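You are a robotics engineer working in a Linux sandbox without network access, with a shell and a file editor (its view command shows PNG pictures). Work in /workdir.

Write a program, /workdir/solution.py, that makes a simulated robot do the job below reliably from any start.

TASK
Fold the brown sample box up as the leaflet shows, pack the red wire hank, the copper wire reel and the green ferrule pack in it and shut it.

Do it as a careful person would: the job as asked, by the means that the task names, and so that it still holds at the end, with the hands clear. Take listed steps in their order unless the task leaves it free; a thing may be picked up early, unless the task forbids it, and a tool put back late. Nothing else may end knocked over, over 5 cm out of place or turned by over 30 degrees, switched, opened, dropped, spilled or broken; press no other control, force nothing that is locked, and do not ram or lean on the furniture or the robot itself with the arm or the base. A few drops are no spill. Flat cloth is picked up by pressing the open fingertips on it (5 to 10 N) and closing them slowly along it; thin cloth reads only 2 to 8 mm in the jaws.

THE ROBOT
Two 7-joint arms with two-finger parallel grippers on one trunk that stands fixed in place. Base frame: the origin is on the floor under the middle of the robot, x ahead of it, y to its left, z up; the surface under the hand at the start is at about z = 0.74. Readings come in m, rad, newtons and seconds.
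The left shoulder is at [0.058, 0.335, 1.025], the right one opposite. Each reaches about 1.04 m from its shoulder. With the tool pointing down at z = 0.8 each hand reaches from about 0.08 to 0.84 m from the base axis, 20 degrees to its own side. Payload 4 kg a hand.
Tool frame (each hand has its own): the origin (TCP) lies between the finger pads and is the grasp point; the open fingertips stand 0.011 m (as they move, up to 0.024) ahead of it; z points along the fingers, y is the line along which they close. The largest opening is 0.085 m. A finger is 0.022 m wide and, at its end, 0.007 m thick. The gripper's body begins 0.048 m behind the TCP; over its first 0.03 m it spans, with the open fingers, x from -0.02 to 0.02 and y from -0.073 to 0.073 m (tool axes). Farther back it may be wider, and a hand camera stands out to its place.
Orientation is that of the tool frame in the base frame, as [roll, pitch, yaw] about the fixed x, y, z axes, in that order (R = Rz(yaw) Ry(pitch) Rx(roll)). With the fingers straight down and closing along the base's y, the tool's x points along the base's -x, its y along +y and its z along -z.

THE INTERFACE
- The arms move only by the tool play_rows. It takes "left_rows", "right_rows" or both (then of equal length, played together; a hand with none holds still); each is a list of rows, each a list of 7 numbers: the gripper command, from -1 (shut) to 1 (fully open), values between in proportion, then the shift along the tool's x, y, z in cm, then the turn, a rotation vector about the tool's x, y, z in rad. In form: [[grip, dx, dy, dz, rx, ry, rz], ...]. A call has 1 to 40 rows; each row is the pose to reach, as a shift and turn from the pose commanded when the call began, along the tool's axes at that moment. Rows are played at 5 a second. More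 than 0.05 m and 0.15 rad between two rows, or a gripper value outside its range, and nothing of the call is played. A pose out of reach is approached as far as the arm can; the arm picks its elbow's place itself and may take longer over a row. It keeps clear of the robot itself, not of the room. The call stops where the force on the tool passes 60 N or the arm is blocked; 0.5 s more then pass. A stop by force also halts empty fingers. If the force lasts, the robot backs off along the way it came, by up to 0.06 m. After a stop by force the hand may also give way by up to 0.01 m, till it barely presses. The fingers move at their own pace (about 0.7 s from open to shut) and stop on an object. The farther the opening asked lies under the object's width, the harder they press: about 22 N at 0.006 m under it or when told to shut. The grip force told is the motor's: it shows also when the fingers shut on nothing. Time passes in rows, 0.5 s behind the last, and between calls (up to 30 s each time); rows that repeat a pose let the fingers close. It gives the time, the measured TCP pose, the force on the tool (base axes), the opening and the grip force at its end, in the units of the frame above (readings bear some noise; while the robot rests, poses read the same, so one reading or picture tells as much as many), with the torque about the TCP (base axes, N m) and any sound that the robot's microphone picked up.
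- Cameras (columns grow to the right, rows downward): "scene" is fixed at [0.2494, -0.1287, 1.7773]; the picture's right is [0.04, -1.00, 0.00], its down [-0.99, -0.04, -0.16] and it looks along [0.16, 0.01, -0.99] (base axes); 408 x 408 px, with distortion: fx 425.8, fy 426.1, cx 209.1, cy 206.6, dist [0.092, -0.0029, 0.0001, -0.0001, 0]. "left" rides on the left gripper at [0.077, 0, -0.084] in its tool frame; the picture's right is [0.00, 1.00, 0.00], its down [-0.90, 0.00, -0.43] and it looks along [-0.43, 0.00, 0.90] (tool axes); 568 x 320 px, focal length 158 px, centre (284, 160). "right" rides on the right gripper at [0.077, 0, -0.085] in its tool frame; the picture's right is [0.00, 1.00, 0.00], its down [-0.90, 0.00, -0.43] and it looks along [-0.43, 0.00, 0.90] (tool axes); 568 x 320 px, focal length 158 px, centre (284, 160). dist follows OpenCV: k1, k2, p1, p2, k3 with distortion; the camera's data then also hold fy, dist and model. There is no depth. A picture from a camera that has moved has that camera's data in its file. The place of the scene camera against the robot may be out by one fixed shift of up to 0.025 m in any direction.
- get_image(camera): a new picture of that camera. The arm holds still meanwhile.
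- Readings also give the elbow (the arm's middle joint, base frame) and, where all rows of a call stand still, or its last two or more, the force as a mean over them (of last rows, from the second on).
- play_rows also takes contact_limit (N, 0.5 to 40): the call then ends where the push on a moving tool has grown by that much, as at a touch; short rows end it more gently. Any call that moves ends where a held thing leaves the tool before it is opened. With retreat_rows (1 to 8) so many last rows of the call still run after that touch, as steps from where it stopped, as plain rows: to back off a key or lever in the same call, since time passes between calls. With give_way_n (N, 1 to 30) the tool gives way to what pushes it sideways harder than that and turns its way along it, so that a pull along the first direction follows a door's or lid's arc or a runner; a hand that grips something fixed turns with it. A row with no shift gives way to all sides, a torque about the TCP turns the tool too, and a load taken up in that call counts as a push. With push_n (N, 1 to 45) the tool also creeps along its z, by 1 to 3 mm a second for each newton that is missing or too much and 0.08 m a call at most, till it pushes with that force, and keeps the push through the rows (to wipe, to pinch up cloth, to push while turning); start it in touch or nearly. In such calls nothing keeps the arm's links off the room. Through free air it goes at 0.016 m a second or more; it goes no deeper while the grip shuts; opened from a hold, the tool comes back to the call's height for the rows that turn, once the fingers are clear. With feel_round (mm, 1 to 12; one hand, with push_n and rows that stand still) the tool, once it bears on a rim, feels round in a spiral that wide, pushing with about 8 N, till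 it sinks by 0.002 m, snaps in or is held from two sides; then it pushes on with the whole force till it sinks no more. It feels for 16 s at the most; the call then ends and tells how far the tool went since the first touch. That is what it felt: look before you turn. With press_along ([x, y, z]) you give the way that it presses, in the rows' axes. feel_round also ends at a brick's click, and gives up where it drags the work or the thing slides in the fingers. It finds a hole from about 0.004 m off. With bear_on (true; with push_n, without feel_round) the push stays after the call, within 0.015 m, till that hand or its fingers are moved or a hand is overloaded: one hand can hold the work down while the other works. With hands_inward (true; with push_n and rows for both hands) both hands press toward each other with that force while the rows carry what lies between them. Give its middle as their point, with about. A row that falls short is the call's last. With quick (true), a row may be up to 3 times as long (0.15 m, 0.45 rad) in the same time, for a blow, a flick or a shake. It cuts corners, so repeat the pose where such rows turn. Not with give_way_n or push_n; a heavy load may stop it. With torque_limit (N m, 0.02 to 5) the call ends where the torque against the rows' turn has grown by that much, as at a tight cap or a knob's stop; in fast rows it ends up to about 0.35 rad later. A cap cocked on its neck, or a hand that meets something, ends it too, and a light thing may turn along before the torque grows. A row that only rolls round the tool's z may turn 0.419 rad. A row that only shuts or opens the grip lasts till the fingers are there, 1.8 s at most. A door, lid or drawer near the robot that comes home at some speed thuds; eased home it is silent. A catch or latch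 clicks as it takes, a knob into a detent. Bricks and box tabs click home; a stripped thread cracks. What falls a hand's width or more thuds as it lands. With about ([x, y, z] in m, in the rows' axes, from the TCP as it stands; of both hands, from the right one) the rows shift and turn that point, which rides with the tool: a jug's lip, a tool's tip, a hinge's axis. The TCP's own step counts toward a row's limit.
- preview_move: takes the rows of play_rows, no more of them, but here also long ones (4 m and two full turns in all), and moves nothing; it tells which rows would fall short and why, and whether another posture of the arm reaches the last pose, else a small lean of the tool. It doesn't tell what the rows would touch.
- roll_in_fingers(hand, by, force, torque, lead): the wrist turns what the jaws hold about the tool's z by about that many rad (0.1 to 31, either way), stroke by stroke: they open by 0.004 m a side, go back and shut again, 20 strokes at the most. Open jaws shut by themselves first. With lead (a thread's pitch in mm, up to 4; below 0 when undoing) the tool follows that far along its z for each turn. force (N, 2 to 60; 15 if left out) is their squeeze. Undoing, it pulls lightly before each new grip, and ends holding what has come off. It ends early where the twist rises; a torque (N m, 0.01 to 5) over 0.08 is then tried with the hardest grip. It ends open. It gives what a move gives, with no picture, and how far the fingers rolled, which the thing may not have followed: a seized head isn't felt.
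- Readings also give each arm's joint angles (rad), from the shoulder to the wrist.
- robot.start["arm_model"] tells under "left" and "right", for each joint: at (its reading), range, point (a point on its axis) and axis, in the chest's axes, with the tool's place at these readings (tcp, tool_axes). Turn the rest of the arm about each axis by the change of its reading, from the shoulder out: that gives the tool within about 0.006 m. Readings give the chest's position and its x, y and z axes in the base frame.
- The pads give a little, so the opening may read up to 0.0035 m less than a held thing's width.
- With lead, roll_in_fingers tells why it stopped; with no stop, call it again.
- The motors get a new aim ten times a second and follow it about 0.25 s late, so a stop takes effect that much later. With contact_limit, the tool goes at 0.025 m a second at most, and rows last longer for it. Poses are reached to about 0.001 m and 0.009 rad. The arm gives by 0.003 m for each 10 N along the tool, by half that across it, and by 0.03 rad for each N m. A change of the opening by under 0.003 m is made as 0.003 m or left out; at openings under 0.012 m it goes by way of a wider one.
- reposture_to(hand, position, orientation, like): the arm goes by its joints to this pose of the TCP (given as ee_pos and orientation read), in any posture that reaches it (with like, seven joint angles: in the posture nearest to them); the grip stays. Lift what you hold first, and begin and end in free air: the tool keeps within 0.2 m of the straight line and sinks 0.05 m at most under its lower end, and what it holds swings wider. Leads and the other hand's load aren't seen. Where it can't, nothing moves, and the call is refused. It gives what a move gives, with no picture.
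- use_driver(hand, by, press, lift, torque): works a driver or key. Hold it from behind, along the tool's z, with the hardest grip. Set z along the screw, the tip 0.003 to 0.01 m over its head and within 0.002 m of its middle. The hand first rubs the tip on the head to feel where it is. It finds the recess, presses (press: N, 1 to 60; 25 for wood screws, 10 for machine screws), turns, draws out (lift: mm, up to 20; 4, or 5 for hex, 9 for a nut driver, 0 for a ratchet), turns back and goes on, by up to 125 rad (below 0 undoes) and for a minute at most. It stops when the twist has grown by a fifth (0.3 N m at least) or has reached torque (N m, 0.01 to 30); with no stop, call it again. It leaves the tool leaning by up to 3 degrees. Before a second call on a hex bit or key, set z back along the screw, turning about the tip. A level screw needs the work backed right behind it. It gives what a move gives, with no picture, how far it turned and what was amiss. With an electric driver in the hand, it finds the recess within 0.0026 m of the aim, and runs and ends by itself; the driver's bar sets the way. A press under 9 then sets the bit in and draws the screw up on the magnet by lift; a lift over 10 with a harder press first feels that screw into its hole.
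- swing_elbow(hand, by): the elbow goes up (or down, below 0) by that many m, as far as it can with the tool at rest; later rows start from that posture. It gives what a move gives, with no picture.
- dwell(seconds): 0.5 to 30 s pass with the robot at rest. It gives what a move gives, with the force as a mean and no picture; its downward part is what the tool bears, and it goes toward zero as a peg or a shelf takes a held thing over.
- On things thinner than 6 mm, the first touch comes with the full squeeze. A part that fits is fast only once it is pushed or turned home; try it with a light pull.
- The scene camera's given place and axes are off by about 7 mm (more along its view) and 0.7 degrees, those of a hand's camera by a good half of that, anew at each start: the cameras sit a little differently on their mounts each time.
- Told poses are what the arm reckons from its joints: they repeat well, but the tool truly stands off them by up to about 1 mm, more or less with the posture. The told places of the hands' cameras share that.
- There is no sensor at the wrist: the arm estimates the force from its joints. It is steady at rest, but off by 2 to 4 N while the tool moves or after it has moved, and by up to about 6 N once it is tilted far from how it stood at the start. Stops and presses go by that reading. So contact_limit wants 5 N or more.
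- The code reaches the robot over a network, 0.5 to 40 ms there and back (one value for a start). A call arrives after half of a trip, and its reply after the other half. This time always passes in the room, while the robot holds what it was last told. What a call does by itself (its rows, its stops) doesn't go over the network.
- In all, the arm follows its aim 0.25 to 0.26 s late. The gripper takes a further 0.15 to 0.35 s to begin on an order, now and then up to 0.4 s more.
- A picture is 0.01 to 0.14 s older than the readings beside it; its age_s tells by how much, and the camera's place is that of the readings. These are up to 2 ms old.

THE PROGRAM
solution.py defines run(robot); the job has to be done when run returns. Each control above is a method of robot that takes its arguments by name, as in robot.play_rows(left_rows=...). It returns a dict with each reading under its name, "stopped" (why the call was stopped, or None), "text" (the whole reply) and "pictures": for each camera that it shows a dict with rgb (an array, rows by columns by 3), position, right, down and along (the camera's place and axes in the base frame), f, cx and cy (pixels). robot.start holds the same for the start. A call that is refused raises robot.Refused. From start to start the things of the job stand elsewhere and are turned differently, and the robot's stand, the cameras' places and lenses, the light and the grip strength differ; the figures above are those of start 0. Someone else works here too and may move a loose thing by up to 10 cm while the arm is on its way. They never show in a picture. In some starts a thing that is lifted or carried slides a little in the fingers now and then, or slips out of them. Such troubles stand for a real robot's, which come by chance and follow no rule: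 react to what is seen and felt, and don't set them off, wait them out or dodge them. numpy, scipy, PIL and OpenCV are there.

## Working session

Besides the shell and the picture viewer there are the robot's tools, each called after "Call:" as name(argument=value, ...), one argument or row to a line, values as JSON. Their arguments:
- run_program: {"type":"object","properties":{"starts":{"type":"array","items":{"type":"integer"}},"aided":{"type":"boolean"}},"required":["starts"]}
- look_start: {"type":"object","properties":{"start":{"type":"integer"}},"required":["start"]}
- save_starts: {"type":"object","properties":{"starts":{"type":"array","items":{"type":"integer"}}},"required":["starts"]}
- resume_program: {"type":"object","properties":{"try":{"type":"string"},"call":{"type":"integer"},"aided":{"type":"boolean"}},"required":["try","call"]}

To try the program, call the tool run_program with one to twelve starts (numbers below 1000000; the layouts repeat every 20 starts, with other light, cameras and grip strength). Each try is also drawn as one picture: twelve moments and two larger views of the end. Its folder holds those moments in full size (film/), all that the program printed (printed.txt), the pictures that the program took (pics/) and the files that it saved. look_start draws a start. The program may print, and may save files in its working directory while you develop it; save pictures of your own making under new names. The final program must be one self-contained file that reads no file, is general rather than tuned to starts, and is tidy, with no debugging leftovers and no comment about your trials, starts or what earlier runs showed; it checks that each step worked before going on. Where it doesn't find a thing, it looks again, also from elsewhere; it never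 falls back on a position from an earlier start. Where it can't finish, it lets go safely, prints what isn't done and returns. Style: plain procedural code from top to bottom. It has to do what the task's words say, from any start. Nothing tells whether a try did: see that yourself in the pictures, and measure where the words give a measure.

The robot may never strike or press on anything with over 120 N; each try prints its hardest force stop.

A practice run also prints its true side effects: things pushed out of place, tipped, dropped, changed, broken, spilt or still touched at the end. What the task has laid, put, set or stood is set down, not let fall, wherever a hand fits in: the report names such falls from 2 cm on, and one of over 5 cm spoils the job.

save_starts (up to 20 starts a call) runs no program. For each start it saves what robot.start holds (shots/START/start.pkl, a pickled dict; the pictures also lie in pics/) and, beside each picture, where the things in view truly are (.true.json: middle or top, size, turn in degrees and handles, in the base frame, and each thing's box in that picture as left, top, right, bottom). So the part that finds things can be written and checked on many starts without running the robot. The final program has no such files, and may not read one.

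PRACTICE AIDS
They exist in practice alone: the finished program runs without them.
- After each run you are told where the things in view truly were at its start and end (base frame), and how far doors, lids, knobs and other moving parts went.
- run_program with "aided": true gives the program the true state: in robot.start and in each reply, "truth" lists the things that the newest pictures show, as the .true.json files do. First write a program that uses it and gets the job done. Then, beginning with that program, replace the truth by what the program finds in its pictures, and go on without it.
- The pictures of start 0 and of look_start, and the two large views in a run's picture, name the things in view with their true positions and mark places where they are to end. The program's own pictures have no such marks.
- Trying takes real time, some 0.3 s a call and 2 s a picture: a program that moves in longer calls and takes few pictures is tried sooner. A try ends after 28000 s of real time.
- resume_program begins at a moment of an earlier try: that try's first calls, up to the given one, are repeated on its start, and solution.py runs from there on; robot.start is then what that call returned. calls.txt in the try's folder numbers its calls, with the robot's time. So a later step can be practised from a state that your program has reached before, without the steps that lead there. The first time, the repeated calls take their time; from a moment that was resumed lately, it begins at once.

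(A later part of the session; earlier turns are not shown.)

```bash
cd /workdir; mkdir -p dev; cat > dev/lib.py <<'E'
import numpy as np, cv2
from scipy.spatial.transform import Rotation as Rot, Slerp

S = {}
def rot(rpy): return Rot.from_euler('xyz', rpy).as_matrix()
def note(r):
    S['last'] = r
def init(robot):
    S['robot'] = robot; r = robot.start; note(r)
    for h in ('left','right'):
        S[h] = dict(p=np.array(r[h+'_ee_pos']), R=rot(r[h+'_orientation']), g=float(np.clip(r[h+'_gripper_width']/0.0425-1,-1,1)))
def meas(h):
    r=S['last']; return np.array(r[h+'_ee_pos']), rot(r[h+'_orientation'])
def go(h, p=None, R=None, g=None, step=0.045, astep=0.14, **kw):
    c=S[h]; p=c['p'] if p is None else np.array(p,float); R=c['R'] if R is None else R; g=c['g'] if g is None else g
    d=c['R'].T@(p-c['p']); w=Rot.from_matrix(c['R'].T@R).as_rotvec()
    n=int(max(1,np.ceil(np.linalg.norm(d)/step),np.ceil(np.linalg.norm(w)/astep)))
    rows=[[g,*(d*100*k/n),*(w*k/n)] for k in range(1,n+1)]
    r=S['robot'].play_rows(**{h+'_rows':[[float(x) for x in q] for q in rows]},**kw); note(r)
    c.update(p=p,R=R,g=g)
    if r['stopped']: c['p'],c['R']=meas(h)
    return r
def frame(z,y):
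    z=np.array(z,float); z/=np.linalg.norm(z); y=np.array(y,float); y-=z*(y@z); y/=np.linalg.norm(y)
    return np.array([np.cross(y,z),y,z]).T
CAMP=np.array([0.077,0,-0.084])
E
cat dev/lib.py > solution.py; cat >> solution.py <<'E'
def run(robot):
    init(robot)
    # leaflet
    n=np.array([0.8,0,-0.6])
    a=np.arctan2(0.8,0.6)-np.radians(25.5)
    R=frame([np.sin(a),0,-np.cos(a)],[0,1,0])
    for y in (-0.27,-0.162,-0.06):
      for s in (0.06,-0.05):
        c=np.array([0.77,y,0.873])+s*np.array([0.6,0,0.8])
        cam=c-n*0.17
        r=go('right',cam-R@CAMP,R,1)
        r=robot.get_image(camera='right')
    print(r['text']); print(r.keys())
    # blank
    a=-np.radians(25.5)
    R=frame([np.sin(a),0,-np.cos(a)],[0,1,0])
    R=Rot.from_euler('z',np.radians(-38)).as_matrix()@R
    for v in (-0.12,0.05,0.22):
        c=np.array([0.431,-0.199,0.74])+v*np.array([-np.sin(np.radians(142)),np.cos(np.radians(142)),0])
        r=go('right',c+[0,0,0.17]-R@CAMP,R,1)
        print(r['text'])
        r=robot.get_image(camera='right')
E
```

```text
(no output)
```

Call:
run_program(
  starts=[0],
)

```text
start 0: the program ran to its end; ended at 14 s after 18 calls; force stops 0; side effects: none; picture: runs/002_start0/film.png
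truly, at the start (base frame, m): brown sample box middle [0.432, -0.197, 0.741], turned 142.0 degrees; red wire hank middle [0.586, 0.092, 0.749], turned -84.0 degrees; brown sample box inside top [0.431, -0.199, 0.743], turned 142.0 degrees; copper wire reel middle [0.373, 0.048, 0.75], turned -59.0 degrees; green ferrule pack middle [0.354, 0.144, 0.75], turned 111.0 degrees; brown sample box left back ear middle [0.448, -0.352, 0.741], turned to 0.0 degrees (shut 90.0, open 0.0); brown sample box left side middle [0.517, -0.264, 0.741], turned to -0.0 degrees (shut 90.0, open 0.0); brown sample box back wall middle [0.362, -0.286, 0.741], turned to -0.0 degrees (shut 90.0, open 0.0); brown sample box left lid wing middle [0.371, -0.434, 0.741], turned to 0.0 degrees (shut 90.0, open 0.0); brown sample box left front ear middle [0.587, -0.175, 0.741], turned to -0.0 degrees (shut 90.0, open 0.0); brown sample box lid middle [0.296, -0.372, 0.741], turned to 0.0 degrees (shut 90.0, open 0.0); brown sample box front wall middle [0.502, -0.108, 0.741], turned to -0.0 degrees (shut 90.0, open 0.0); brown sample box right back ear middle [0.278, -0.219, 0.741], turned to 0.0 degrees (shut 90.0, open 0.0); brown sample box wall top middle [0.52, -0.085, 0.741], turned to -0.0 degrees (shut 90.0, open 0.0); brown sample box right front ear middle [0.417, -0.042, 0.741], turned to -0.0 degrees (shut 90.0, open 0.0); leaflet middle [0.77, -0.162, 0.873], turned -90.0 degrees
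truly, at the end (base frame, m): brown sample box middle [0.432, -0.197, 0.741], turned 142.0 degrees; red wire hank middle [0.586, 0.092, 0.749], turned -84.0 degrees; brown sample box inside top [0.431, -0.199, 0.743], turned 142.0 degrees; copper wire reel middle [0.373, 0.048, 0.75], turned -59.0 degrees; green ferrule pack middle [0.354, 0.144, 0.75], turned 111.0 degrees; brown sample box lid middle [0.296, -0.372, 0.741], turned to 0.0 degrees (shut 90.0, open 0.0); brown sample box left lid wing middle [0.371, -0.434, 0.741], turned to 0.0 degrees (shut 90.0, open 0.0); brown sample box lid flap middle [0.232, -0.453, 0.741], turned to 0.0 degrees (shut 90.0, open 0.0); brown sample box back wall middle [0.362, -0.286, 0.741], turned to -0.0 degrees (shut 90.0, open 0.0); brown sample box right lid wing middle [0.217, -0.314, 0.741], turned to 0.0 degrees (shut 90.0, open 0.0); brown sample box left back ear middle [0.448, -0.352, 0.741], turned to 0.0 degrees (shut 90.0, open 0.0); brown sample box right back ear middle [0.278, -0.219, 0.741], turned to 0.0 degrees (shut 90.0, open 0.0); brown sample box left side middle [0.517, -0.264, 0.741], turned to -0.0 degrees (shut 90.0, open 0.0); brown sample box right side middle [0.347, -0.131, 0.741], turned to -0.0 degrees (shut 90.0, open 0.0); brown sample box front wall middle [0.502, -0.108, 0.741], turned to -0.0 degrees (shut 90.0, open 0.0); brown sample box left front ear middle [0.587, -0.175, 0.741], turned to -0.0 degrees (shut 90.0, open 0.0)
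truly, parts that move: brown sample box left back ear turns from 90 (shut) to 0 (open) degrees: 0 at the start, 0 to 0 on the way, 0 at the end; brown sample box left side turns from 90 (shut) to 0 (open) degrees: -0 at the start, -0 to -0 on the way, -0 at the end; brown sample box back wall turns from 90 (shut) to 0 (open) degrees: -0 at the start, -0 to -0 on the way, -0 at the end; brown sample box left lid wing turns from 90 (shut) to 0 (open) degrees: 0 at the start, 0 to 0 on the way, 0 at the end; brown sample box left front ear turns from 90 (shut) to 0 (open) degrees: -0 at the start, -0 to -0 on the way, -0 at the end; brown sample box lid turns from 90 (shut) to 0 (open) degrees: 0 at the start, 0 to 0 on the way, 0 at the end; brown sample box front wall turns from 90 (shut) to 0 (open) degrees: -0 at the start, -0 to -0 on the way, -0 at the end; brown sample box right back ear turns from 90 (shut) to 0 (open) degrees: 0 at the start, 0 to 0 on the way, 0 at the end
taken
dict_keys(['stopped', 'text', 'taken', 'pictures'])
clock: 10.9
left_ee_pos: [0.5079, 0.1938, 0.9969]
left_orientation: [-3.14, 0.0, 3.141]
left_contact_force: [-0.8, -0.5, 0.8]
left_torque: [-0.18, -0.15, -0.09]
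left_gripper_width: 0.0853
left_grasp_force: 0.1
left_joint angles: [-0.284, 0.606, -0.988, 1.463, 0.508, 1.344, 2.407]
left_elbow: [0.2841, 0.4041, 1.3737]
right_ee_pos: [0.5317, -0.1255, 0.8011]
right_orientation: [3.14, -0.443, 2.48]
right_contact_force: [-0.7, 1.9, 1.5]
right_torque: [-0.29, -0.31, 0.19]
right_gripper_width: 0.0853
right_grasp_force: 0.0
right_joint angles: [-0.183, 1.126, -0.869, 1.265, 0.401, 1.237, 1.906]
right_elbow: [0.4301, -0.407, 1.2102]
right joints allow a turn about the tool's z of: [5.76, -1.571]
chest position: [-0.0, 0.0001, 1.025]
chest axes: [[1.0, -0.0001, 0.0], [0.0001, 1.0, 0.0], [0.0, 0.0, 1.0]]
clock: 12.3
left_ee_pos: [0.5079, 0.1937, 0.9968]
left_orientation: [-3.14, 0.0, 3.141]
left_contact_force: [0.4, -2.0, 0.0]
left_torque: [0.13, 0.06, -0.07]
left_gripper_width: 0.0853
left_grasp_force: 0.2
left_joint angles: [-0.284, 0.606, -0.988, 1.463, 0.508, 1.344, 2.407]
left_elbow: [0.2841, 0.4041, 1.3737]
right_ee_pos: [0.4262, -0.2597, 0.8008]
right_orientation: [3.138, -0.442, 2.482]
right_contact_force: [-0.4, 4.6, 0.4]
right_torque: [-0.52, -0.14, 0.29]
right_gripper_width: 0.0853
right_grasp_force: 0.1
right_joint angles: [-0.565, 0.981, -0.918, 1.745, 0.456, 1.056, 1.991]
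right_elbow: [0.3491, -0.523, 1.263]
right joints allow a turn about the tool's z of: [6.283, -1.745]
chest position: [-0.0, 0.0001, 1.025]
chest axes: [[1.0, -0.0001, 0.0], [0.0001, 1.0, 0.0], [0.0, 0.0, 1.0]]
clock: 13.7
left_ee_pos: [0.5079, 0.194, 0.9968]
left_orientation: [-3.14, 0.0, -3.14]
left_contact_force: [-0.5, -0.9, 0.1]
left_torque: [-0.03, -0.2, -0.03]
left_gripper_width: 0.0853
left_grasp_force: 0.1
left_joint angles: [-0.286, 0.606, -0.988, 1.463, 0.508, 1.344, 2.409]
left_elbow: [0.2841, 0.4041, 1.3737]
right_ee_pos: [0.3212, -0.3934, 0.8015]
right_orientation: [3.135, -0.443, 2.482]
right_contact_force: [0.4, 1.7, 1.5]
right_torque: [-0.17, 0.01, 0.14]
right_gripper_width: 0.0853
right_grasp_force: 0.1
right_joint angles: [-0.986, 0.888, -0.927, 2.012, 0.536, 1.018, 2.22]
right_elbow: [0.2322, -0.6041, 1.2941]
right joints allow a turn about the tool's z of: [6.283, -1.571]
chest position: [-0.0, 0.0001, 1.025]
chest axes: [[1.0, 0.0, 0.0], [0.0, 1.0, 0.0], [0.0, 0.0, 1.0]]
```

```bash
cd /workdir; ls -R runs/002_start0 | head -80; cat runs/002_start0/calls.txt | cut -c1-200
```

```text
runs/002_start0:
calls.txt
film
film.png
pics
printed.txt
solution.py

runs/002_start0/film:
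00_0s.png
01_0s.png
02_6s.png
03_6s.png
04_6s.png
05_6s.png
06_11s.png
07_11s.png
08_11s.png
09_11s.png
10_14s.png
11_14s.png

runs/002_start0/pics:
000_left.json
000_left.png
000_right.json
000_right.png
000_scene.json
000_scene.png
002_right.json
002_right.png
004_right.json
004_right.png
006_right.json
006_right.png
009_right.json
009_right.png
011_right.json
011_right.png
013_right.json
013_right.png
016_right.json
016_right.png
018_right.json
018_right.png
020_right.json
020_right.png
1 1.9 s play_rows
2 2.0 s get_image
3 3.1 s play_rows
4 3.1 s get_image
5 4.4 s play_rows
6 4.5 s get_image
7 5.7 s play_rows
8 5.8 s get_image
9 7.1 s play_rows
10 7.1 s get_image
11 8.4 s play_rows
12 8.4 s get_image
13 10.9 s play_rows
14 10.9 s get_image
15 12.3 s play_rows
16 12.4 s get_image
17 13.7 s play_rows
18 13.7 s get_image
```

View /workdir/runs/002_start0/film.png

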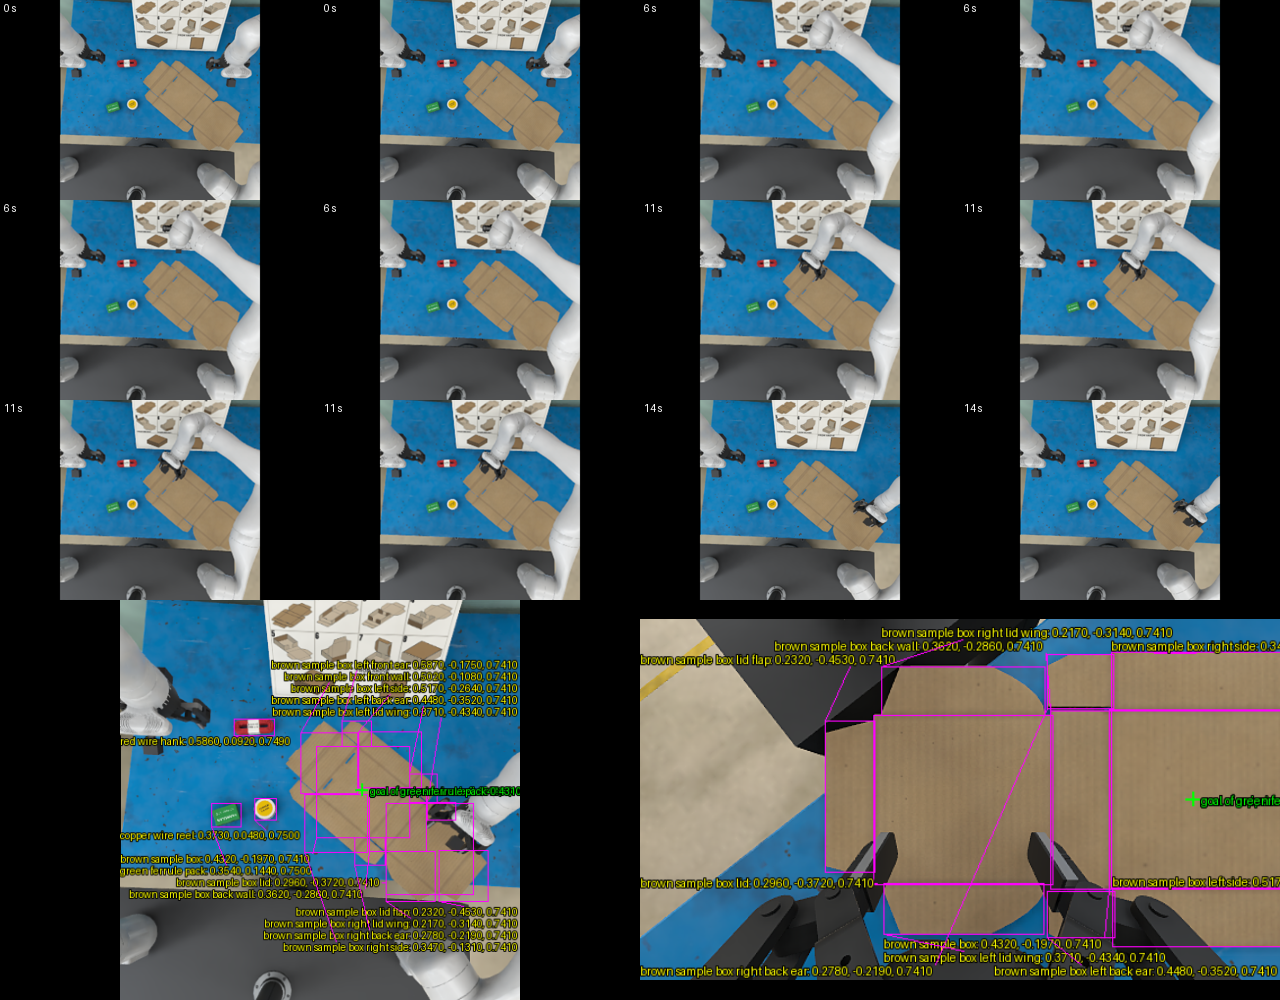

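```bash
cd /workdir; python3 -c "
import cv2,numpy as np
P='runs/002_start0/pics/'
f=lambda n:cv2.resize(cv2.imread(P+n+'_right.png')[::-1,::-1],None,fx=1.6,fy=1.6,interpolation=cv2.INTER_CUBIC)
cv2.imwrite('v.png',np.vstack([np.hstack([f('011'),f('002')]),np.hstack([f('013'),f('004')]),np.hstack([f('006'),f('009')])]))
g=lambda n:cv2.resize(cv2.imread(P+n+'_right.png'),None,fx=2,fy=2,interpolation=cv2.INTER_CUBIC)
cv2.imwrite('v2.png',np.vstack([g('016'),g('018'),g('020')]))
"
```

```text
(no output)
```

View /workdir/v.png

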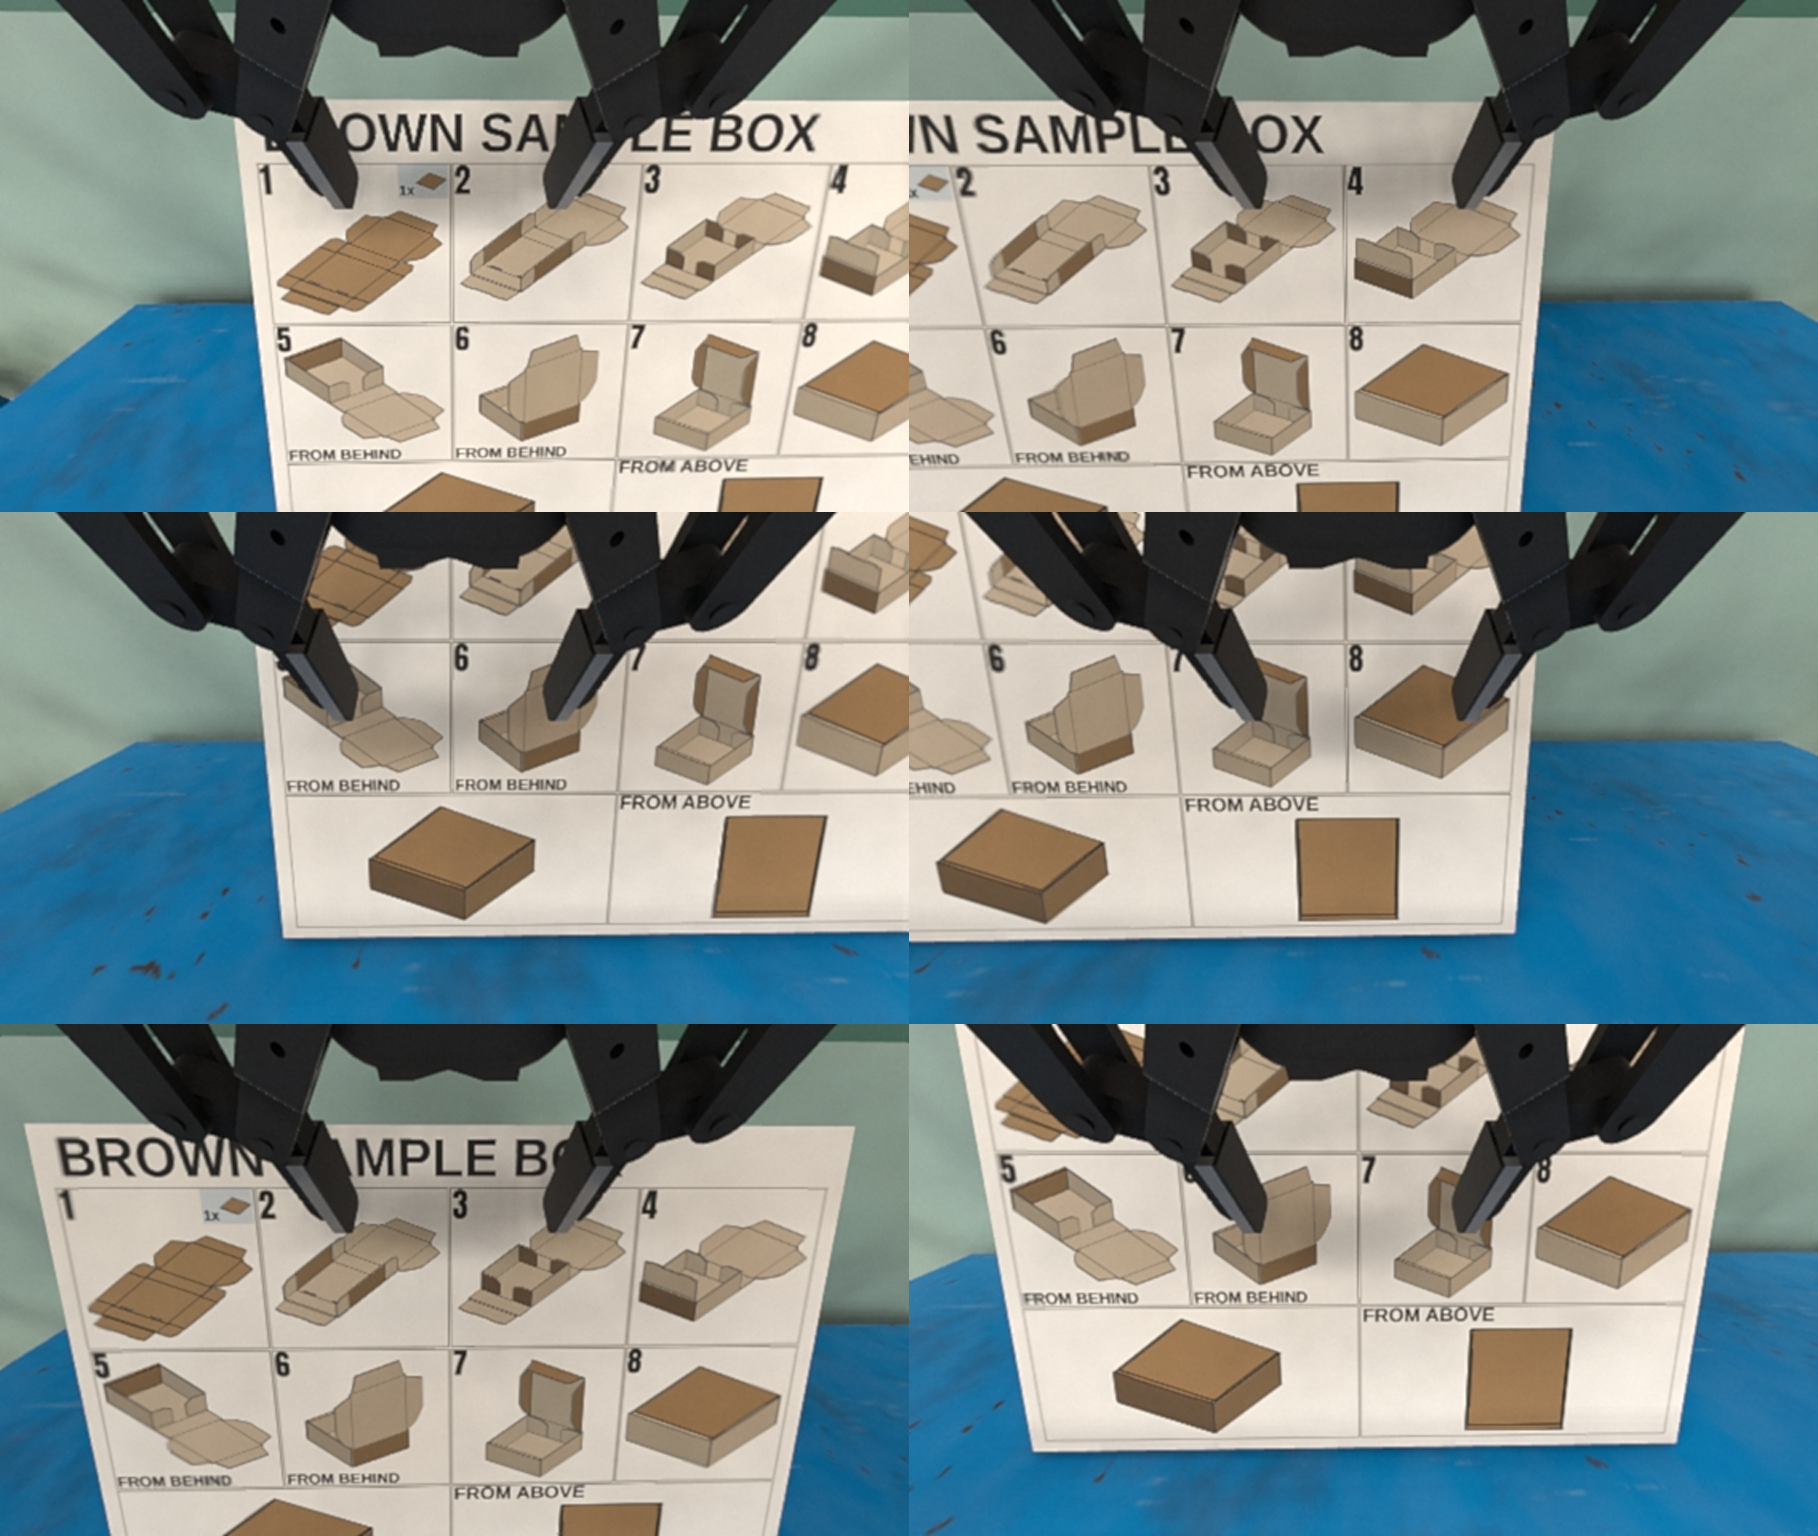

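View /workdir/v2.png

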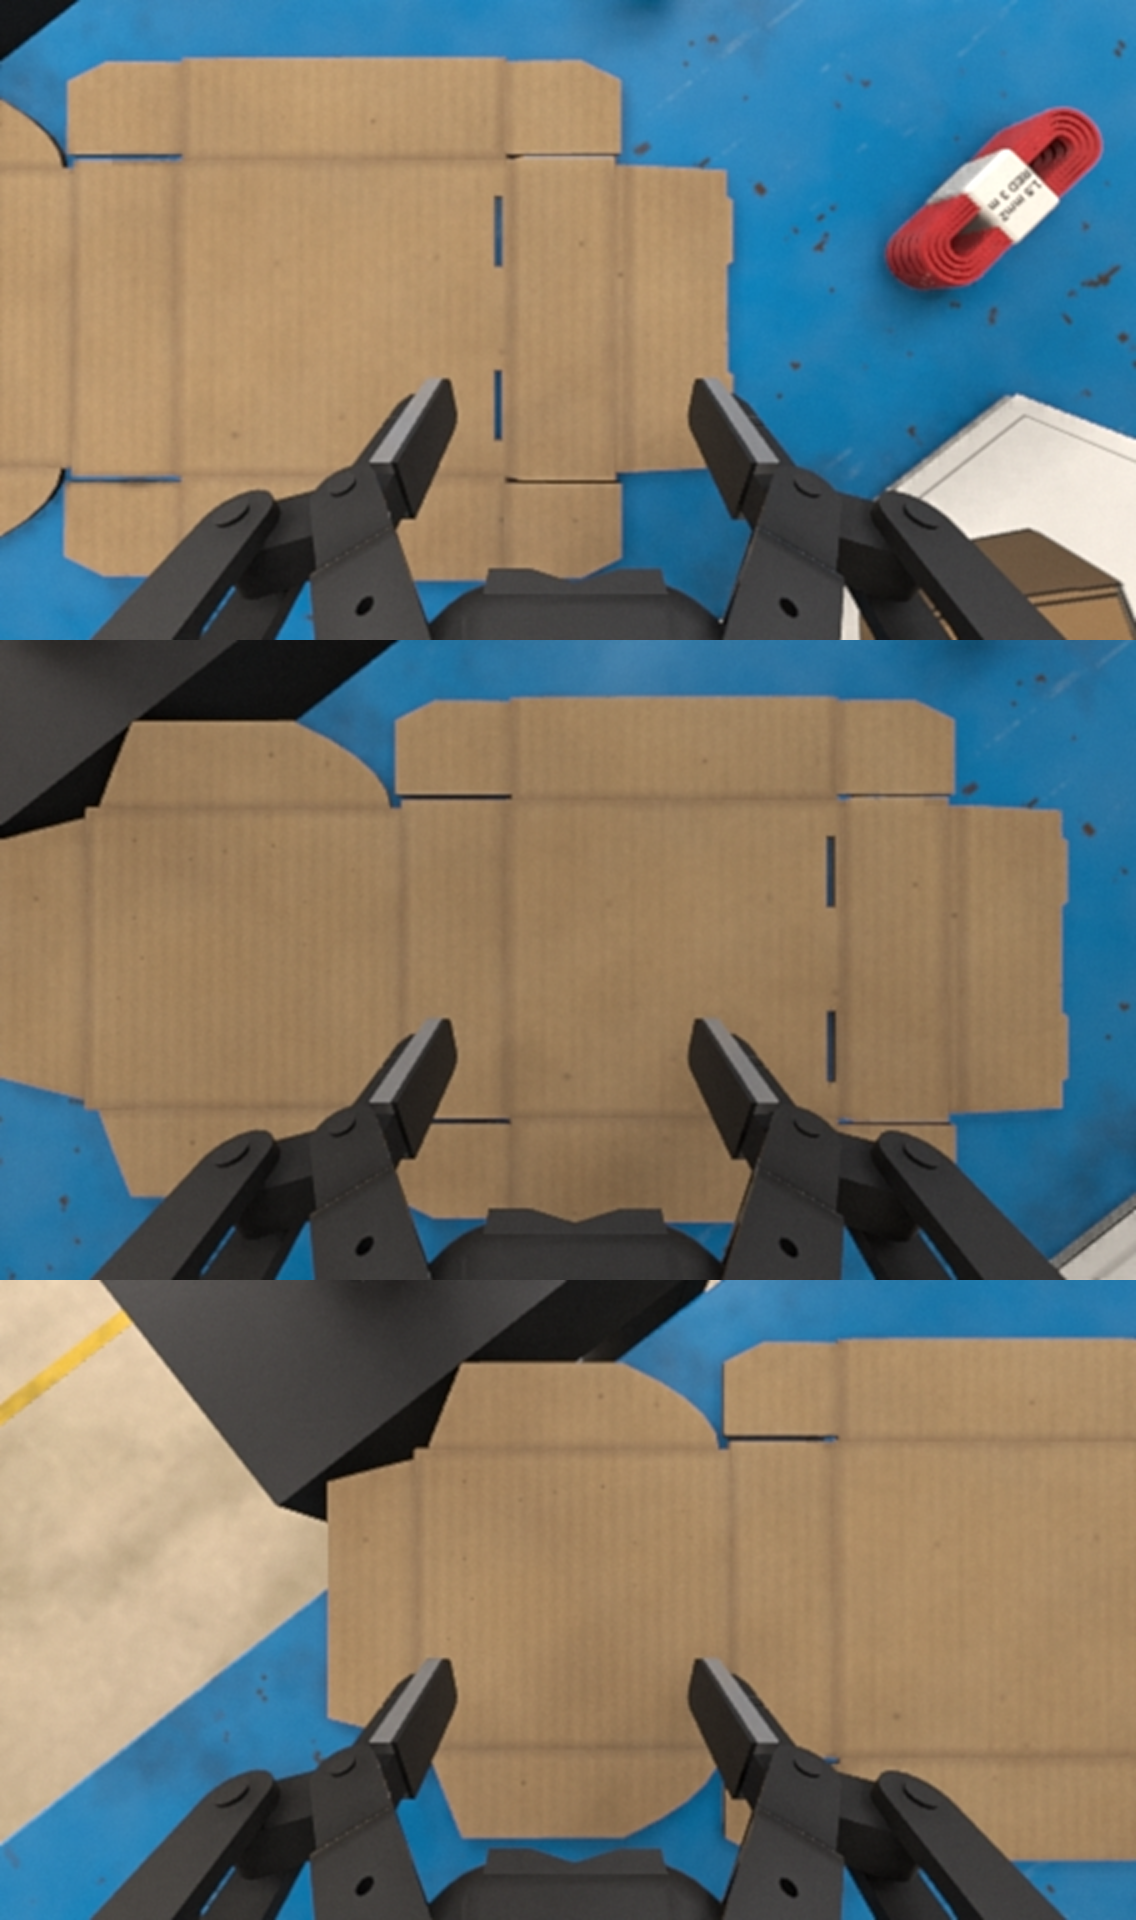

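```bash
cd /workdir; cat > dev/lib.py <<'E'
import numpy as np, cv2
from scipy.spatial.transform import Rotation as Rot

S = {}
L_, R_ = 'left', 'right'
rad = np.radians
def rot(rpy): return Rot.from_euler('xyz', rpy).as_matrix()
def about(axis, deg):
    axis=np.array(axis,float); return Rot.from_rotvec(axis/np.linalg.norm(axis)*rad(deg)).as_matrix()
def tiplen(w):
    ry = 37 - (85.4 - w)/2
    return 11 + np.sqrt(57.5**2 - ry**2) - 44
def frame(z,y):
    z=np.array(z,float); z/=np.linalg.norm(z); y=np.array(y,float); y-=z*(y@z); y/=np.linalg.norm(y)
    return np.array([np.cross(y,z),y,z]).T
def framex(z,x):
    z=np.array(z,float); z/=np.linalg.norm(z); x=np.array(x,float); x-=z*(x@z); x/=np.linalg.norm(x)
    return np.array([x,np.cross(z,x),z]).T
def note(r):
    if 'clock' in r: S['last'] = r
    for t in r.get('truth',[]) or []:
        S.setdefault('T',{})[t['name'].replace('brown sample box ','')]=t
def meas(h):
    r=S['last']; return np.array(r[h+'_ee_pos'])*1000, rot(r[h+'_orientation'])
def init(robot):
    S.clear(); S['robot'] = robot; r = robot.start; note(r)
    if 'clock' not in r: r=robot.dwell(seconds=0.5); note(r)
    for h in (L_,R_):
        p,R=meas(h); w=r[h+'_gripper_width']*1000
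        S[h] = dict(p=p, R=R, w=85. if w>84 else 0. if w<2 else w)
def setbox(o,yaw):
    S['o']=np.array(o,float); S['B']=about([0,0,1],yaw)
def truebox():
    T=S['T']; b=T['brown sample box']; ys=[b['yaw']]
    o=np.array(T['inside']['top'])*1000; o[2]=740
    setbox(o,b['yaw'])
def pose(tip,R,w):
    """box-frame fingertip pose -> base frame TCP pose"""
    Rw=S['B']@R
    return (S['o']+S['B']@np.array(tip,float)-Rw[:,2]*tiplen(w), Rw, w)
def cur(h):
    c=S[h]; return (c['p'],c['R'],c['w'])
def tipof(h,m=True):
    p,R=meas(h) if m else cur(h)[:2]; w=S['last'][h+'_gripper_width']*1000 if m else S[h]['w']
    return S['B'].T@(p+R[:,2]*tiplen(w)-S['o'])
def lerp(a,b,t):
    return (a[0]+(b[0]-a[0])*t, a[1]@Rot.from_rotvec(Rot.from_matrix(a[1].T@b[1]).as_rotvec()*t).as_matrix(), a[2]+(b[2]-a[2])*t)
def play(left=None,right=None,step=40,astep=0.14,**kw):
    paths={h:(p if isinstance(p,list) else [p]) for h,p in ((L_,left),(R_,right)) if p is not None}
    n=max(len(p) for p in paths.values())
    for h in paths: paths[h]=[cur(h)]+paths[h]+[paths[h][-1]]*(n-len(paths[h]))
    dense={h:[] for h in paths}
    for i in range(n):
        k=1
        for h,p in paths.items():
            k=max(k,np.ceil(np.linalg.norm(p[i+1][0]-p[i][0])/step),np.ceil(Rot.from_matrix(p[i][1].T@p[i+1][1]).magnitude()/astep))
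        for h,p in paths.items():
            dense[h]+=[lerp(p[i],p[i+1],j/k) for j in range(1,int(k)+1)]
    m=len(next(iter(dense.values())))
    for i in range(0,m,40):
        args={}
        for h,d in dense.items():
            p0,R0,_=cur(h)
            args[h+'_rows']=[[float(x) for x in (np.clip(w/42.5-1,-1,1),*(R0.T@(p-p0)/10),*Rot.from_matrix(R0.T@R).as_rotvec())] for p,R,w in d[i:i+40]]
        r=S['robot'].play_rows(**args,**kw); note(r)
        for h,d in dense.items():
            p,R,w=d[i:i+40][-1]; S[h].update(p=p,R=R,w=w)
            if r['stopped']: S[h]['p'],S[h]['R']=meas(h)
        if r['stopped']: print('   STOPPED',r['stopped']); break
        ex=[l for l in r['text'].split('\n') if not l.startswith(('clock','left_','right_','chest','right joints','left joints'))]
        if ex: print('   TEXT',ex)
    return r
def mv(h,path,**kw): return play(**{h:path},**kw)
def show(tag,*hs):
    r=S['last']; s=f"{tag} t={r['clock']}"
    for h in hs:
        s+=f" | {h[0]} tip {np.round(tipof(h),1)} cmd {np.round(tipof(h,False),1)} F {np.round(S['B'].T@r[h+'_contact_force'],1)} w {r[h+'_gripper_width']*1000:.1f}"
    print(s)
def snap(*cams):
    seen={}
    for c in cams or ('scene',):
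        r=S['robot'].get_image(camera=c); note(r)
        for t in r.get('truth',[]) or []: seen[t['name'].replace('brown sample box ','')]=t
    b=seen.get('inside')
    print('      ',{k:t['now'] for k,t in seen.items() if 'now' in t and abs(t['now'])>0.4}, b and (np.round(S['B'].T@(np.array(b['top'])*1000-S['o'])),b['yaw']))
    return r
E
cat > dev/e1.py <<'E'
def run(robot):
    init(robot); truebox()
    DOWN=[0,0,-1]
    # holder: left hand, leaning toward the front
    Rh=framex([0,np.sin(rad(30)),-np.cos(rad(30))],[0,-1,0])
    Rr=framex(DOWN,[0,1,0])
    play(pose([40,-50,100],Rh,0),pose([150,30,100],Rr,0))
    play(pose([40,-50,20],Rh,0),pose([150,30,15],Rr,0)); show('above',L_,R_)
    r=mv(L_,pose([40,-50,-5],Rh,0),step=2,contact_limit=8); show('touch',L_); print(r['text']); print(r.keys())
    mv(L_,[cur(L_)]*3); show('stay',L_)
    t=tipof(L_); mv(L_,[pose(t+[0,0,-4],Rh,0)]*3); show('press',L_)
    r=mv(R_,pose([150,30,-5],Rr,0),step=2,contact_limit=6); show('touch',R_)
    mv(R_,[cur(R_)]*3); show('stay',R_)
    t=tipof(R_); z=t[2]+1
    for u in (150,145,143,142,141,140):
        mv(R_,[pose([u,30,z],Rr,0)]*3); show('push',R_,L_)
    snap('left','right')
    for a in (5,10,20,30,45,60,75,90):
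        mv(R_,[pose([81.5+7.5+51.5*np.cos(rad(a)),30,z+51.5*np.sin(rad(min(a,40)))],Rr,0)]*2,step=3); show(f'a{a}',R_,L_); snap('left')
    mv(R_,pose([150,30,40],Rr,0),step=10); snap('left','scene')
E
cat dev/lib.py dev/e1.py > solution.py
```

```text
(no output)
```

Call:
run_program(
  starts=[10],
  aided=true,
)

```text
start 10: the program ran to its end; ended at 34 s after 34 calls; force stops 0; side effects: none; picture: runs/003_start10/film.png
truly, at the start (base frame, m): brown sample box middle [0.491, -0.127, 0.741], turned 171.0 degrees; red wire hank middle [0.448, 0.239, 0.749], turned -142.0 degrees; brown sample box inside top [0.491, -0.129, 0.743], turned 171.0 degrees; copper wire reel middle [0.295, 0.158, 0.75], turned 99.0 degrees; green ferrule pack middle [0.304, 0.043, 0.75], turned -4.0 degrees; brown sample box inner wall middle [0.519, 0.043, 0.741], turned to -0.0 degrees (shut 90.0, open 0.0); brown sample box wall top middle [0.514, 0.014, 0.741], turned to -0.0 degrees (shut 90.0, open 0.0); brown sample box back wall middle [0.473, -0.239, 0.741], turned to -0.0 degrees (shut 90.0, open 0.0); brown sample box front wall middle [0.509, -0.015, 0.741], turned to -0.0 degrees (shut 90.0, open 0.0); brown sample box left back ear middle [0.58, -0.255, 0.741], turned to 0.0 degrees (shut 90.0, open 0.0); brown sample box left side middle [0.598, -0.144, 0.741], turned to -0.0 degrees (shut 90.0, open 0.0); brown sample box right front ear middle [0.402, 0.001, 0.741], turned to -0.0 degrees (shut 90.0, open 0.0); leaflet middle [0.759, -0.175, 0.873], turned -89.0 degrees; brown sample box right back ear middle [0.367, -0.221, 0.741], turned to 0.0 degrees (shut 90.0, open 0.0); brown sample box right side middle [0.384, -0.11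, 0.741], turned to -0.0 degrees (shut 90.0, open 0.0); brown sample box left front ear middle [0.616, -0.033, 0.741], turned to -0.0 degrees (shut 90.0, open 0.0)
truly, at the end (base frame, m): brown sample box middle [0.491, -0.127, 0.741], turned 171.0 degrees; red wire hank middle [0.448, 0.239, 0.749], turned -142.0 degrees; brown sample box inside top [0.491, -0.129, 0.743], turned 171.0 degrees; copper wire reel middle [0.295, 0.158, 0.75], turned 99.0 degrees; green ferrule pack middle [0.304, 0.043, 0.75], turned -4.0 degrees; brown sample box front wall middle [0.509, -0.015, 0.741], turned to -0.0 degrees (shut 90.0, open 0.0); brown sample box wall top middle [0.514, 0.014, 0.741], turned to -0.0 degrees (shut 90.0, open 0.0); brown sample box right front ear middle [0.402, 0.001, 0.741], turned to -0.0 degrees (shut 90.0, open 0.0); brown sample box inner wall middle [0.519, 0.043, 0.741], turned to -0.0 degrees (shut 90.0, open 0.0); brown sample box right side middle [0.384, -0.11, 0.741], turned to -0.0 degrees (shut 90.0, open 0.0); brown sample box right back ear middle [0.367, -0.221, 0.741], turned to 0.0 degrees (shut 90.0, open 0.0); brown sample box left front ear middle [0.616, -0.033, 0.741], turned to -0.0 degrees (shut 90.0, open 0.0); brown sample box back wall middle [0.473, -0.239, 0.741], turned to -0.0 degrees (shut 90.0, open 0.0); brown sample box left side middle [0.598, -0.144, 0.741], turned to -0.0 degrees (shut 90.0, open 0.0); brown sample box right lid wing middle [0.359, -0.334, 0.741], turned to 0.0 degrees (shut 90.0, open 0.0); brown sample box lid middle [0.456, -0.346, 0.741], turned to 0.0 degrees (shut 90.0, open 0.0)
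truly, parts that move: brown sample box inner wall turns from 90 (shut) to 0 (open) degrees: -0 at the start, -0 to -0 on the way, -0 at the end; brown sample box wall top turns from 90 (shut) to 0 (open) degrees: -0 at the start, -0 to -0 on the way, -0 at the end; brown sample box back wall turns from 90 (shut) to 0 (open) degrees: -0 at the start, -0 to -0 on the way, -0 at the end; brown sample box front wall turns from 90 (shut) to 0 (open) degrees: -0 at the start, -0 to -0 on the way, -0 at the end; brown sample box left back ear turns from 90 (shut) to 0 (open) degrees: 0 at the start, 0 to 0 on the way, 0 at the end; brown sample box left side turns from 90 (shut) to 0 (open) degrees: -0 at the start, -0 to -0 on the way, -0 at the end; brown sample box right front ear turns from 90 (shut) to 0 (open) degrees: -0 at the start, -0 to -0 on the way, -0 at the end; brown sample box right back ear turns from 90 (shut) to 0 (open) degrees: 0 at the start, 0 to 0 on the way, 0 at the end
131.3  32.7  22.7] cmd [145.   30.    9.2] F [ 0.2 -0.1 -0.7] w 0.0 | l tip [  48.3 -107.2   17.3] cmd [ 43.7 -87.3   6.8] F [3.4 1.4 0.3] w 0.0
push t=16.5 | r tip [129.1  33.1  22.6] cmd [143.   30.    9.2] F [ 1.9  1.1 -0.7] w 0.0 | l tip [  48.3 -107.2   17.2] cmd [ 43.7 -87.3   6.8] F [3.4 1.3 0.4] w 0.0
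push t=17.6 | r tip [128.3  32.4  22.8] cmd [142.   30.    9.2] F [ 0.9  0.2 -0.3] w 0.0 | l tip [  48.2 -107.2   17.2] cmd [ 43.7 -87.3   6.8] F [3.5 1.4 0.3] w 0.0
push t=18.8 | r tip [126.6  33.3  22.4] cmd [141.   30.    9.2] F [0.6 0.7 0.4] w 0.0 | l tip [  48.3 -107.2   17.2] cmd [ 43.7 -87.3   6.8] F [3.4 1.4 0.4] w 0.0
push t=19.9 | r tip [125.9  32.8  22.6] cmd [140.   30.    9.2] F [ 0.9  0.  -0.5] w 0.0 | l tip [  48.3 -107.2   17.2] cmd [ 43.7 -87.3   6.8] F [3.3 1.5 0.4] w 0.0
       {} (array([0., 0., 3.]), 171.0)
a5 t=21.1 | r tip [126.   32.9  27. ] cmd [140.3  30.   13.7] F [-0.6 -0.3 -0.1] w 0.0 | l tip [  48.2 -107.2   17.2] cmd [ 43.7 -87.3   6.8] F [3.3 1.3 0.3] w 0.0
       {} (array([0., 0., 3.]), 171.0)
a10 t=22.2 | r tip [125.7  33.3  31.4] cmd [139.7  30.   18.1] F [ 0.  -0.8 -0.6] w 0.0 | l tip [  48.2 -107.2   17.2] cmd [ 43.7 -87.3   6.8] F [3.3 1.4 0.3] w 0.0
       {} (array([0., 0., 3.]), 171.0)
a20 t=23.6 | r tip [123.4  33.8  40.2] cmd [137.4  30.   26.8] F [ 0.8 -0.9 -1.5] w 0.0 | l tip [  48.2 -107.2   17.2] cmd [ 43.7 -87.3   6.8] F [3.4 1.4 0.2] w 0.0
       {} (array([0., 0., 3.]), 171.0)
a30 t=25.0 | r tip [119.5  34.2  48.3] cmd [133.6  30.   34.9] F [-0.2 -0.7 -1.2] w 0.0 | l tip [  48.2 -107.2   17.2] cmd [ 43.7 -87.3   6.8] F [3.3 1.2 0.3] w 0.0
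       {} (array([0., 0., 3.]), 171.0)
a45 t=26.5 | r tip [111.5  34.9  55.3] cmd [125.4  30.   42.3] F [ 1.3  0.5 -1.4] w 0.0 | l tip [  48.3 -107.2   17.3] cmd [ 43.7 -87.3   6.8] F [3.4 1.4 0.3] w 0.0
       {} (array([0., 0., 3.]), 171.0)
a60 t=28.1 | r tip [101.1  36.1  55.5] cmd [114.8  30.   42.3] F [1.5 1.5 0.1] w 0.0 | l tip [  48.2 -107.2   17.2] cmd [ 43.7 -87.3   6.8] F [3.4 1.4 0.3] w 0.0
       {} (array([0., 0., 3.]), 171.0)
a75 t=29.9 | r tip [88.5 37.6 56. ] cmd [102.3  30.   42.3] F [ 0.9 -0.4  0.3] w 0.0 | l tip [  48.2 -107.2   17.2] cmd [ 43.7 -87.3   6.8] F [3.5 1.5 0.3] w 0.0
       {} (array([0., 0., 3.]), 171.0)
a90 t=31.6 | r tip [75.2 39.2 56. ] cmd [89.  30.  42.3] F [1.4 1.4 0.2] w 0.0 | l tip [  48.3 -107.2   17.3] cmd [ 43.7 -87.3   6.8] F [3.4 1.5 0.5] w 0.0
       {} (array([0., 0., 3.]), 171.0)
       {} (array([0., 0., 3.]), 171.0)
```

```bash
cd /workdir; head -c 5000 runs/003_start10/printed.txt; cat runs/003_start10/calls.txt | head
```

```text
   TEXT ['left hand out of reach, approached as far as the arm can: row 12 (row 12: joint 7 at its end (1 is at the shoulder); short by 0.014 m and 0.087 rad)']
above t=4.5 | l tip [ 42.1 -86.4  36.1] cmd [ 40. -50.  20.] F [ 3.1 -0.2  1.1] w 0.0 | r tip [136.3  32.7  28.3] cmd [150.  30.  15.] F [0.7 0.2 1.5] w 0.0
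touch t=7.6 | l tip [ 43.7 -87.3  10.8] cmd [ 40. -50.  -5.] F [4.6 0.5 1.4] w 0.0
clock: 7.6
left_ee_pos: [0.4619, -0.0249, 0.7724]
left_orientation: [-3.08, 0.468, 1.667]
left_contact_force: [-4.6, 0.2, 1.4]
left_torque: [-0.14, -0.47, 0.41]
left_gripper_width: 0.0
left_grasp_force: 20.7
left_joint angles: [-0.197, 1.663, -1.714, 1.785, 1.616, 1.258, 3.056]
left_elbow: [0.469, 0.4249, 0.9921]
right_ee_pos: [0.3513, -0.1399, 0.7927]
right_orientation: [-3.138, -0.002, -1.836]
right_contact_force: [-0.5, -0.4, 0.7]
right_torque: [0.12, -0.1, 0.0]
right_gripper_width: 0.0
right_grasp_force: 19.9
right_joint angles: [-0.168, 0.935, -1.178, 2.142, 1.15, 0.956, 2.738]
right_elbow: [0.3891, -0.3949, 1.28]
left joints allow a turn about the tool's z of: [0.0, -6.109]
chest position: [0.0002, -0.0001, 1.0248]
chest axes: [[1.0, 0.0, 0.0], [0.0, 1.0, 0.0], [0.0, 0.0, 1.0]]
dict_keys(['stopped', 'text', 'clock', 'left_ee_pos', 'left_orientation', 'left_contact_force', 'left_torque', 'left_gripper_width', 'left_grasp_force', 'left_joint angles', 'left_elbow', 'right_ee_pos', 'right_orientation', 'right_contact_force', 'right_torque', 'right_gripper_width', 'right_grasp_force', 'right_joint angles', 'right_elbow', "left joints allow a turn about the tool's z of", 'chest position', 'chest axes', 'truth', 'pictures'])
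stay t=8.7 | l tip [ 43.7 -87.3  10.8] cmd [ 40. -50.  -5.] F [4.4 0.4 1.4] w 0.0
   TEXT ['left hand out of reach, approached as far as the arm can: row 1 (row 1: joint 7 at its end (1 is at the shoulder); short by 0.019 m and 0.017 rad)']
press t=9.5 | l tip [  48.  -107.4   17.1] cmd [ 43.7 -87.3   6.8] F [3.3 1.2 0.2] w 0.0
touch t=12.0 | r tip [136.3  32.4   7.8] cmd [150.  30.  -5.] F [0.9 0.2 0.6] w 0.0
stay t=13.1 | r tip [135.8  32.3   8.2] cmd [150.  30.  -5.] F [0.7 0.3 0.7] w 0.0
push t=14.2 | r tip [135.8  32.4  22.6] cmd [150.   30.    9.2] F [ 0.7  0.4 -1.7] w 0.0 | l tip [  48.3 -107.2   17.2] cmd [ 43.7 -87.3   6.8] F [3.4 1.3 0.2] w 0.0
push t=15.4 | r tip [131.3  32.7  22.7] cmd [145.   30.    9.2] F [ 0.2 -0.1 -0.7] w 0.0 | l tip [  48.3 -107.2   17.3] cmd [ 43.7 -87.3   6.8] F [3.4 1.4 0.3] w 0.0
push t=16.5 | r tip [129.1  33.1  22.6] cmd [143.   30.    9.2] F [ 1.9  1.1 -0.7] w 0.0 | l tip [  48.3 -107.2   17.2] cmd [ 43.7 -87.3   6.8] F [3.4 1.3 0.4] w 0.0
push t=17.6 | r tip [128.3  32.4  22.8] cmd [142.   30.    9.2] F [ 0.9  0.2 -0.3] w 0.0 | l tip [  48.2 -107.2   17.2] cmd [ 43.7 -87.3   6.8] F [3.5 1.4 0.3] w 0.0
push t=18.8 | r tip [126.6  33.3  22.4] cmd [141.   30.    9.2] F [0.6 0.7 0.4] w 0.0 | l tip [  48.3 -107.2   17.2] cmd [ 43.7 -87.3   6.8] F [3.4 1.4 0.4] w 0.0
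push t=19.9 | r tip [125.9  32.8  22.6] cmd [140.   30.    9.2] F [ 0.9  0.  -0.5] w 0.0 | l tip [  48.3 -107.2   17.2] cmd [ 43.7 -87.3   6.8] F [3.3 1.5 0.4] w 0.0
       {} (array([0., 0., 3.]), 171.0)
a5 t=21.1 | r tip [126.   32.9  27. ] cmd [140.3  30.   13.7] F [-0.6 -0.3 -0.1] w 0.0 | l tip [  48.2 -107.2   17.2] cmd [ 43.7 -87.3   6.8] F [3.3 1.3 0.3] w 0.0
       {} (array([0., 0., 3.]), 171.0)
a10 t=22.2 | r tip [125.7  33.3  31.4] cmd [139.7  30.   18.1] F [ 0.  -0.8 -0.6] w 0.0 | l tip [  48.2 -107.2   17.2] cmd [ 43.7 -87.3   6.8] F [3.3 1.4 0.3] w 0.0
       {} (array([0., 0., 3.]), 171.0)
a20 t=23.6 | r tip [123.4  33.8  40.2] cmd [137.4  30.   26.8] F [ 0.8 -0.9 -1.5] w 0.0 | l tip [  48.2 -107.2   17.2] cmd [ 43.7 -87.3   6.8] F [3.4 1.4 0.2] w 0.0
       {} (array([0., 0., 3.]), 171.0)
a30 t=25.0 | r tip [119.5  34.2  48.3] cmd [133.6  30.   34.9] F [-0.2 -0.7 -1.2] w 0.0 | l tip [  48.2 -107.2   17.2] cmd [ 43.7 -87.3   6.8] F [3.3 1.2 0.3] w 0.0
       {} (array([0., 0., 3.]), 171.0)
a45 t=26.5 | r tip [111.5  34.9  55.3] cmd [125.4  30.   42.3] F [ 1.3  0.5 -1.4] w 0.0 | l tip [  48.3 -107.2   17.3] cmd [ 43.7 -87.3   6.8] F [3.4 1.4 0.3] w 0.0
       {} (array([0., 0., 3.]), 171.0)
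a60 t=28.1 | r tip [101.1  36.1  55.5] cmd [114.8  30.   42.3] F [1.5 1.5 0.1] w 0.0 | l tip [  48.2 -107.2   17.2] cmd [ 43.7 -87.3   6.8] F [3.4 1.4 0.3] w 0.0
       {} (array([0., 0., 3.]), 171.0)
a75 t=29.9 | r tip [88.5 37.6 56. ] cmd [102.3  30.   42.3] F [ 0.9 -0.4  0.3] w 0.0 | l tip [  48.2 -107.2   17.2] cmd [ 43.7 -87.3   6.8] F [3.5 1.5 0.3] w 0.0
       {} (array([0., 0., 3.]), 171.0)
a90 t=31.6 | r tip [75.2 39.2 56. ] cmd [89.  30.  42.3] F [1.4 1.4 0.2] w 0.0 | l tip [  48.3 -107.2   17.3] cmd [ 43.7 -87.3   6.8] F [3.4 1.5 0.5] w 0.0
       {} (array([0., 0., 3.]), 171.0)
       {} (array([0., 0., 3.]), 171.0)
1 3.3 s play_rows
2 4.5 s play_rows
3 7.6 s play_rows
4 8.7 s play_rows
5 9.5 s play_rows
6 12.0 s play_rows
7 13.1 s play_rows
8 14.2 s play_rows
9 15.4 s play_rows
10 16.5 s play_rows
```

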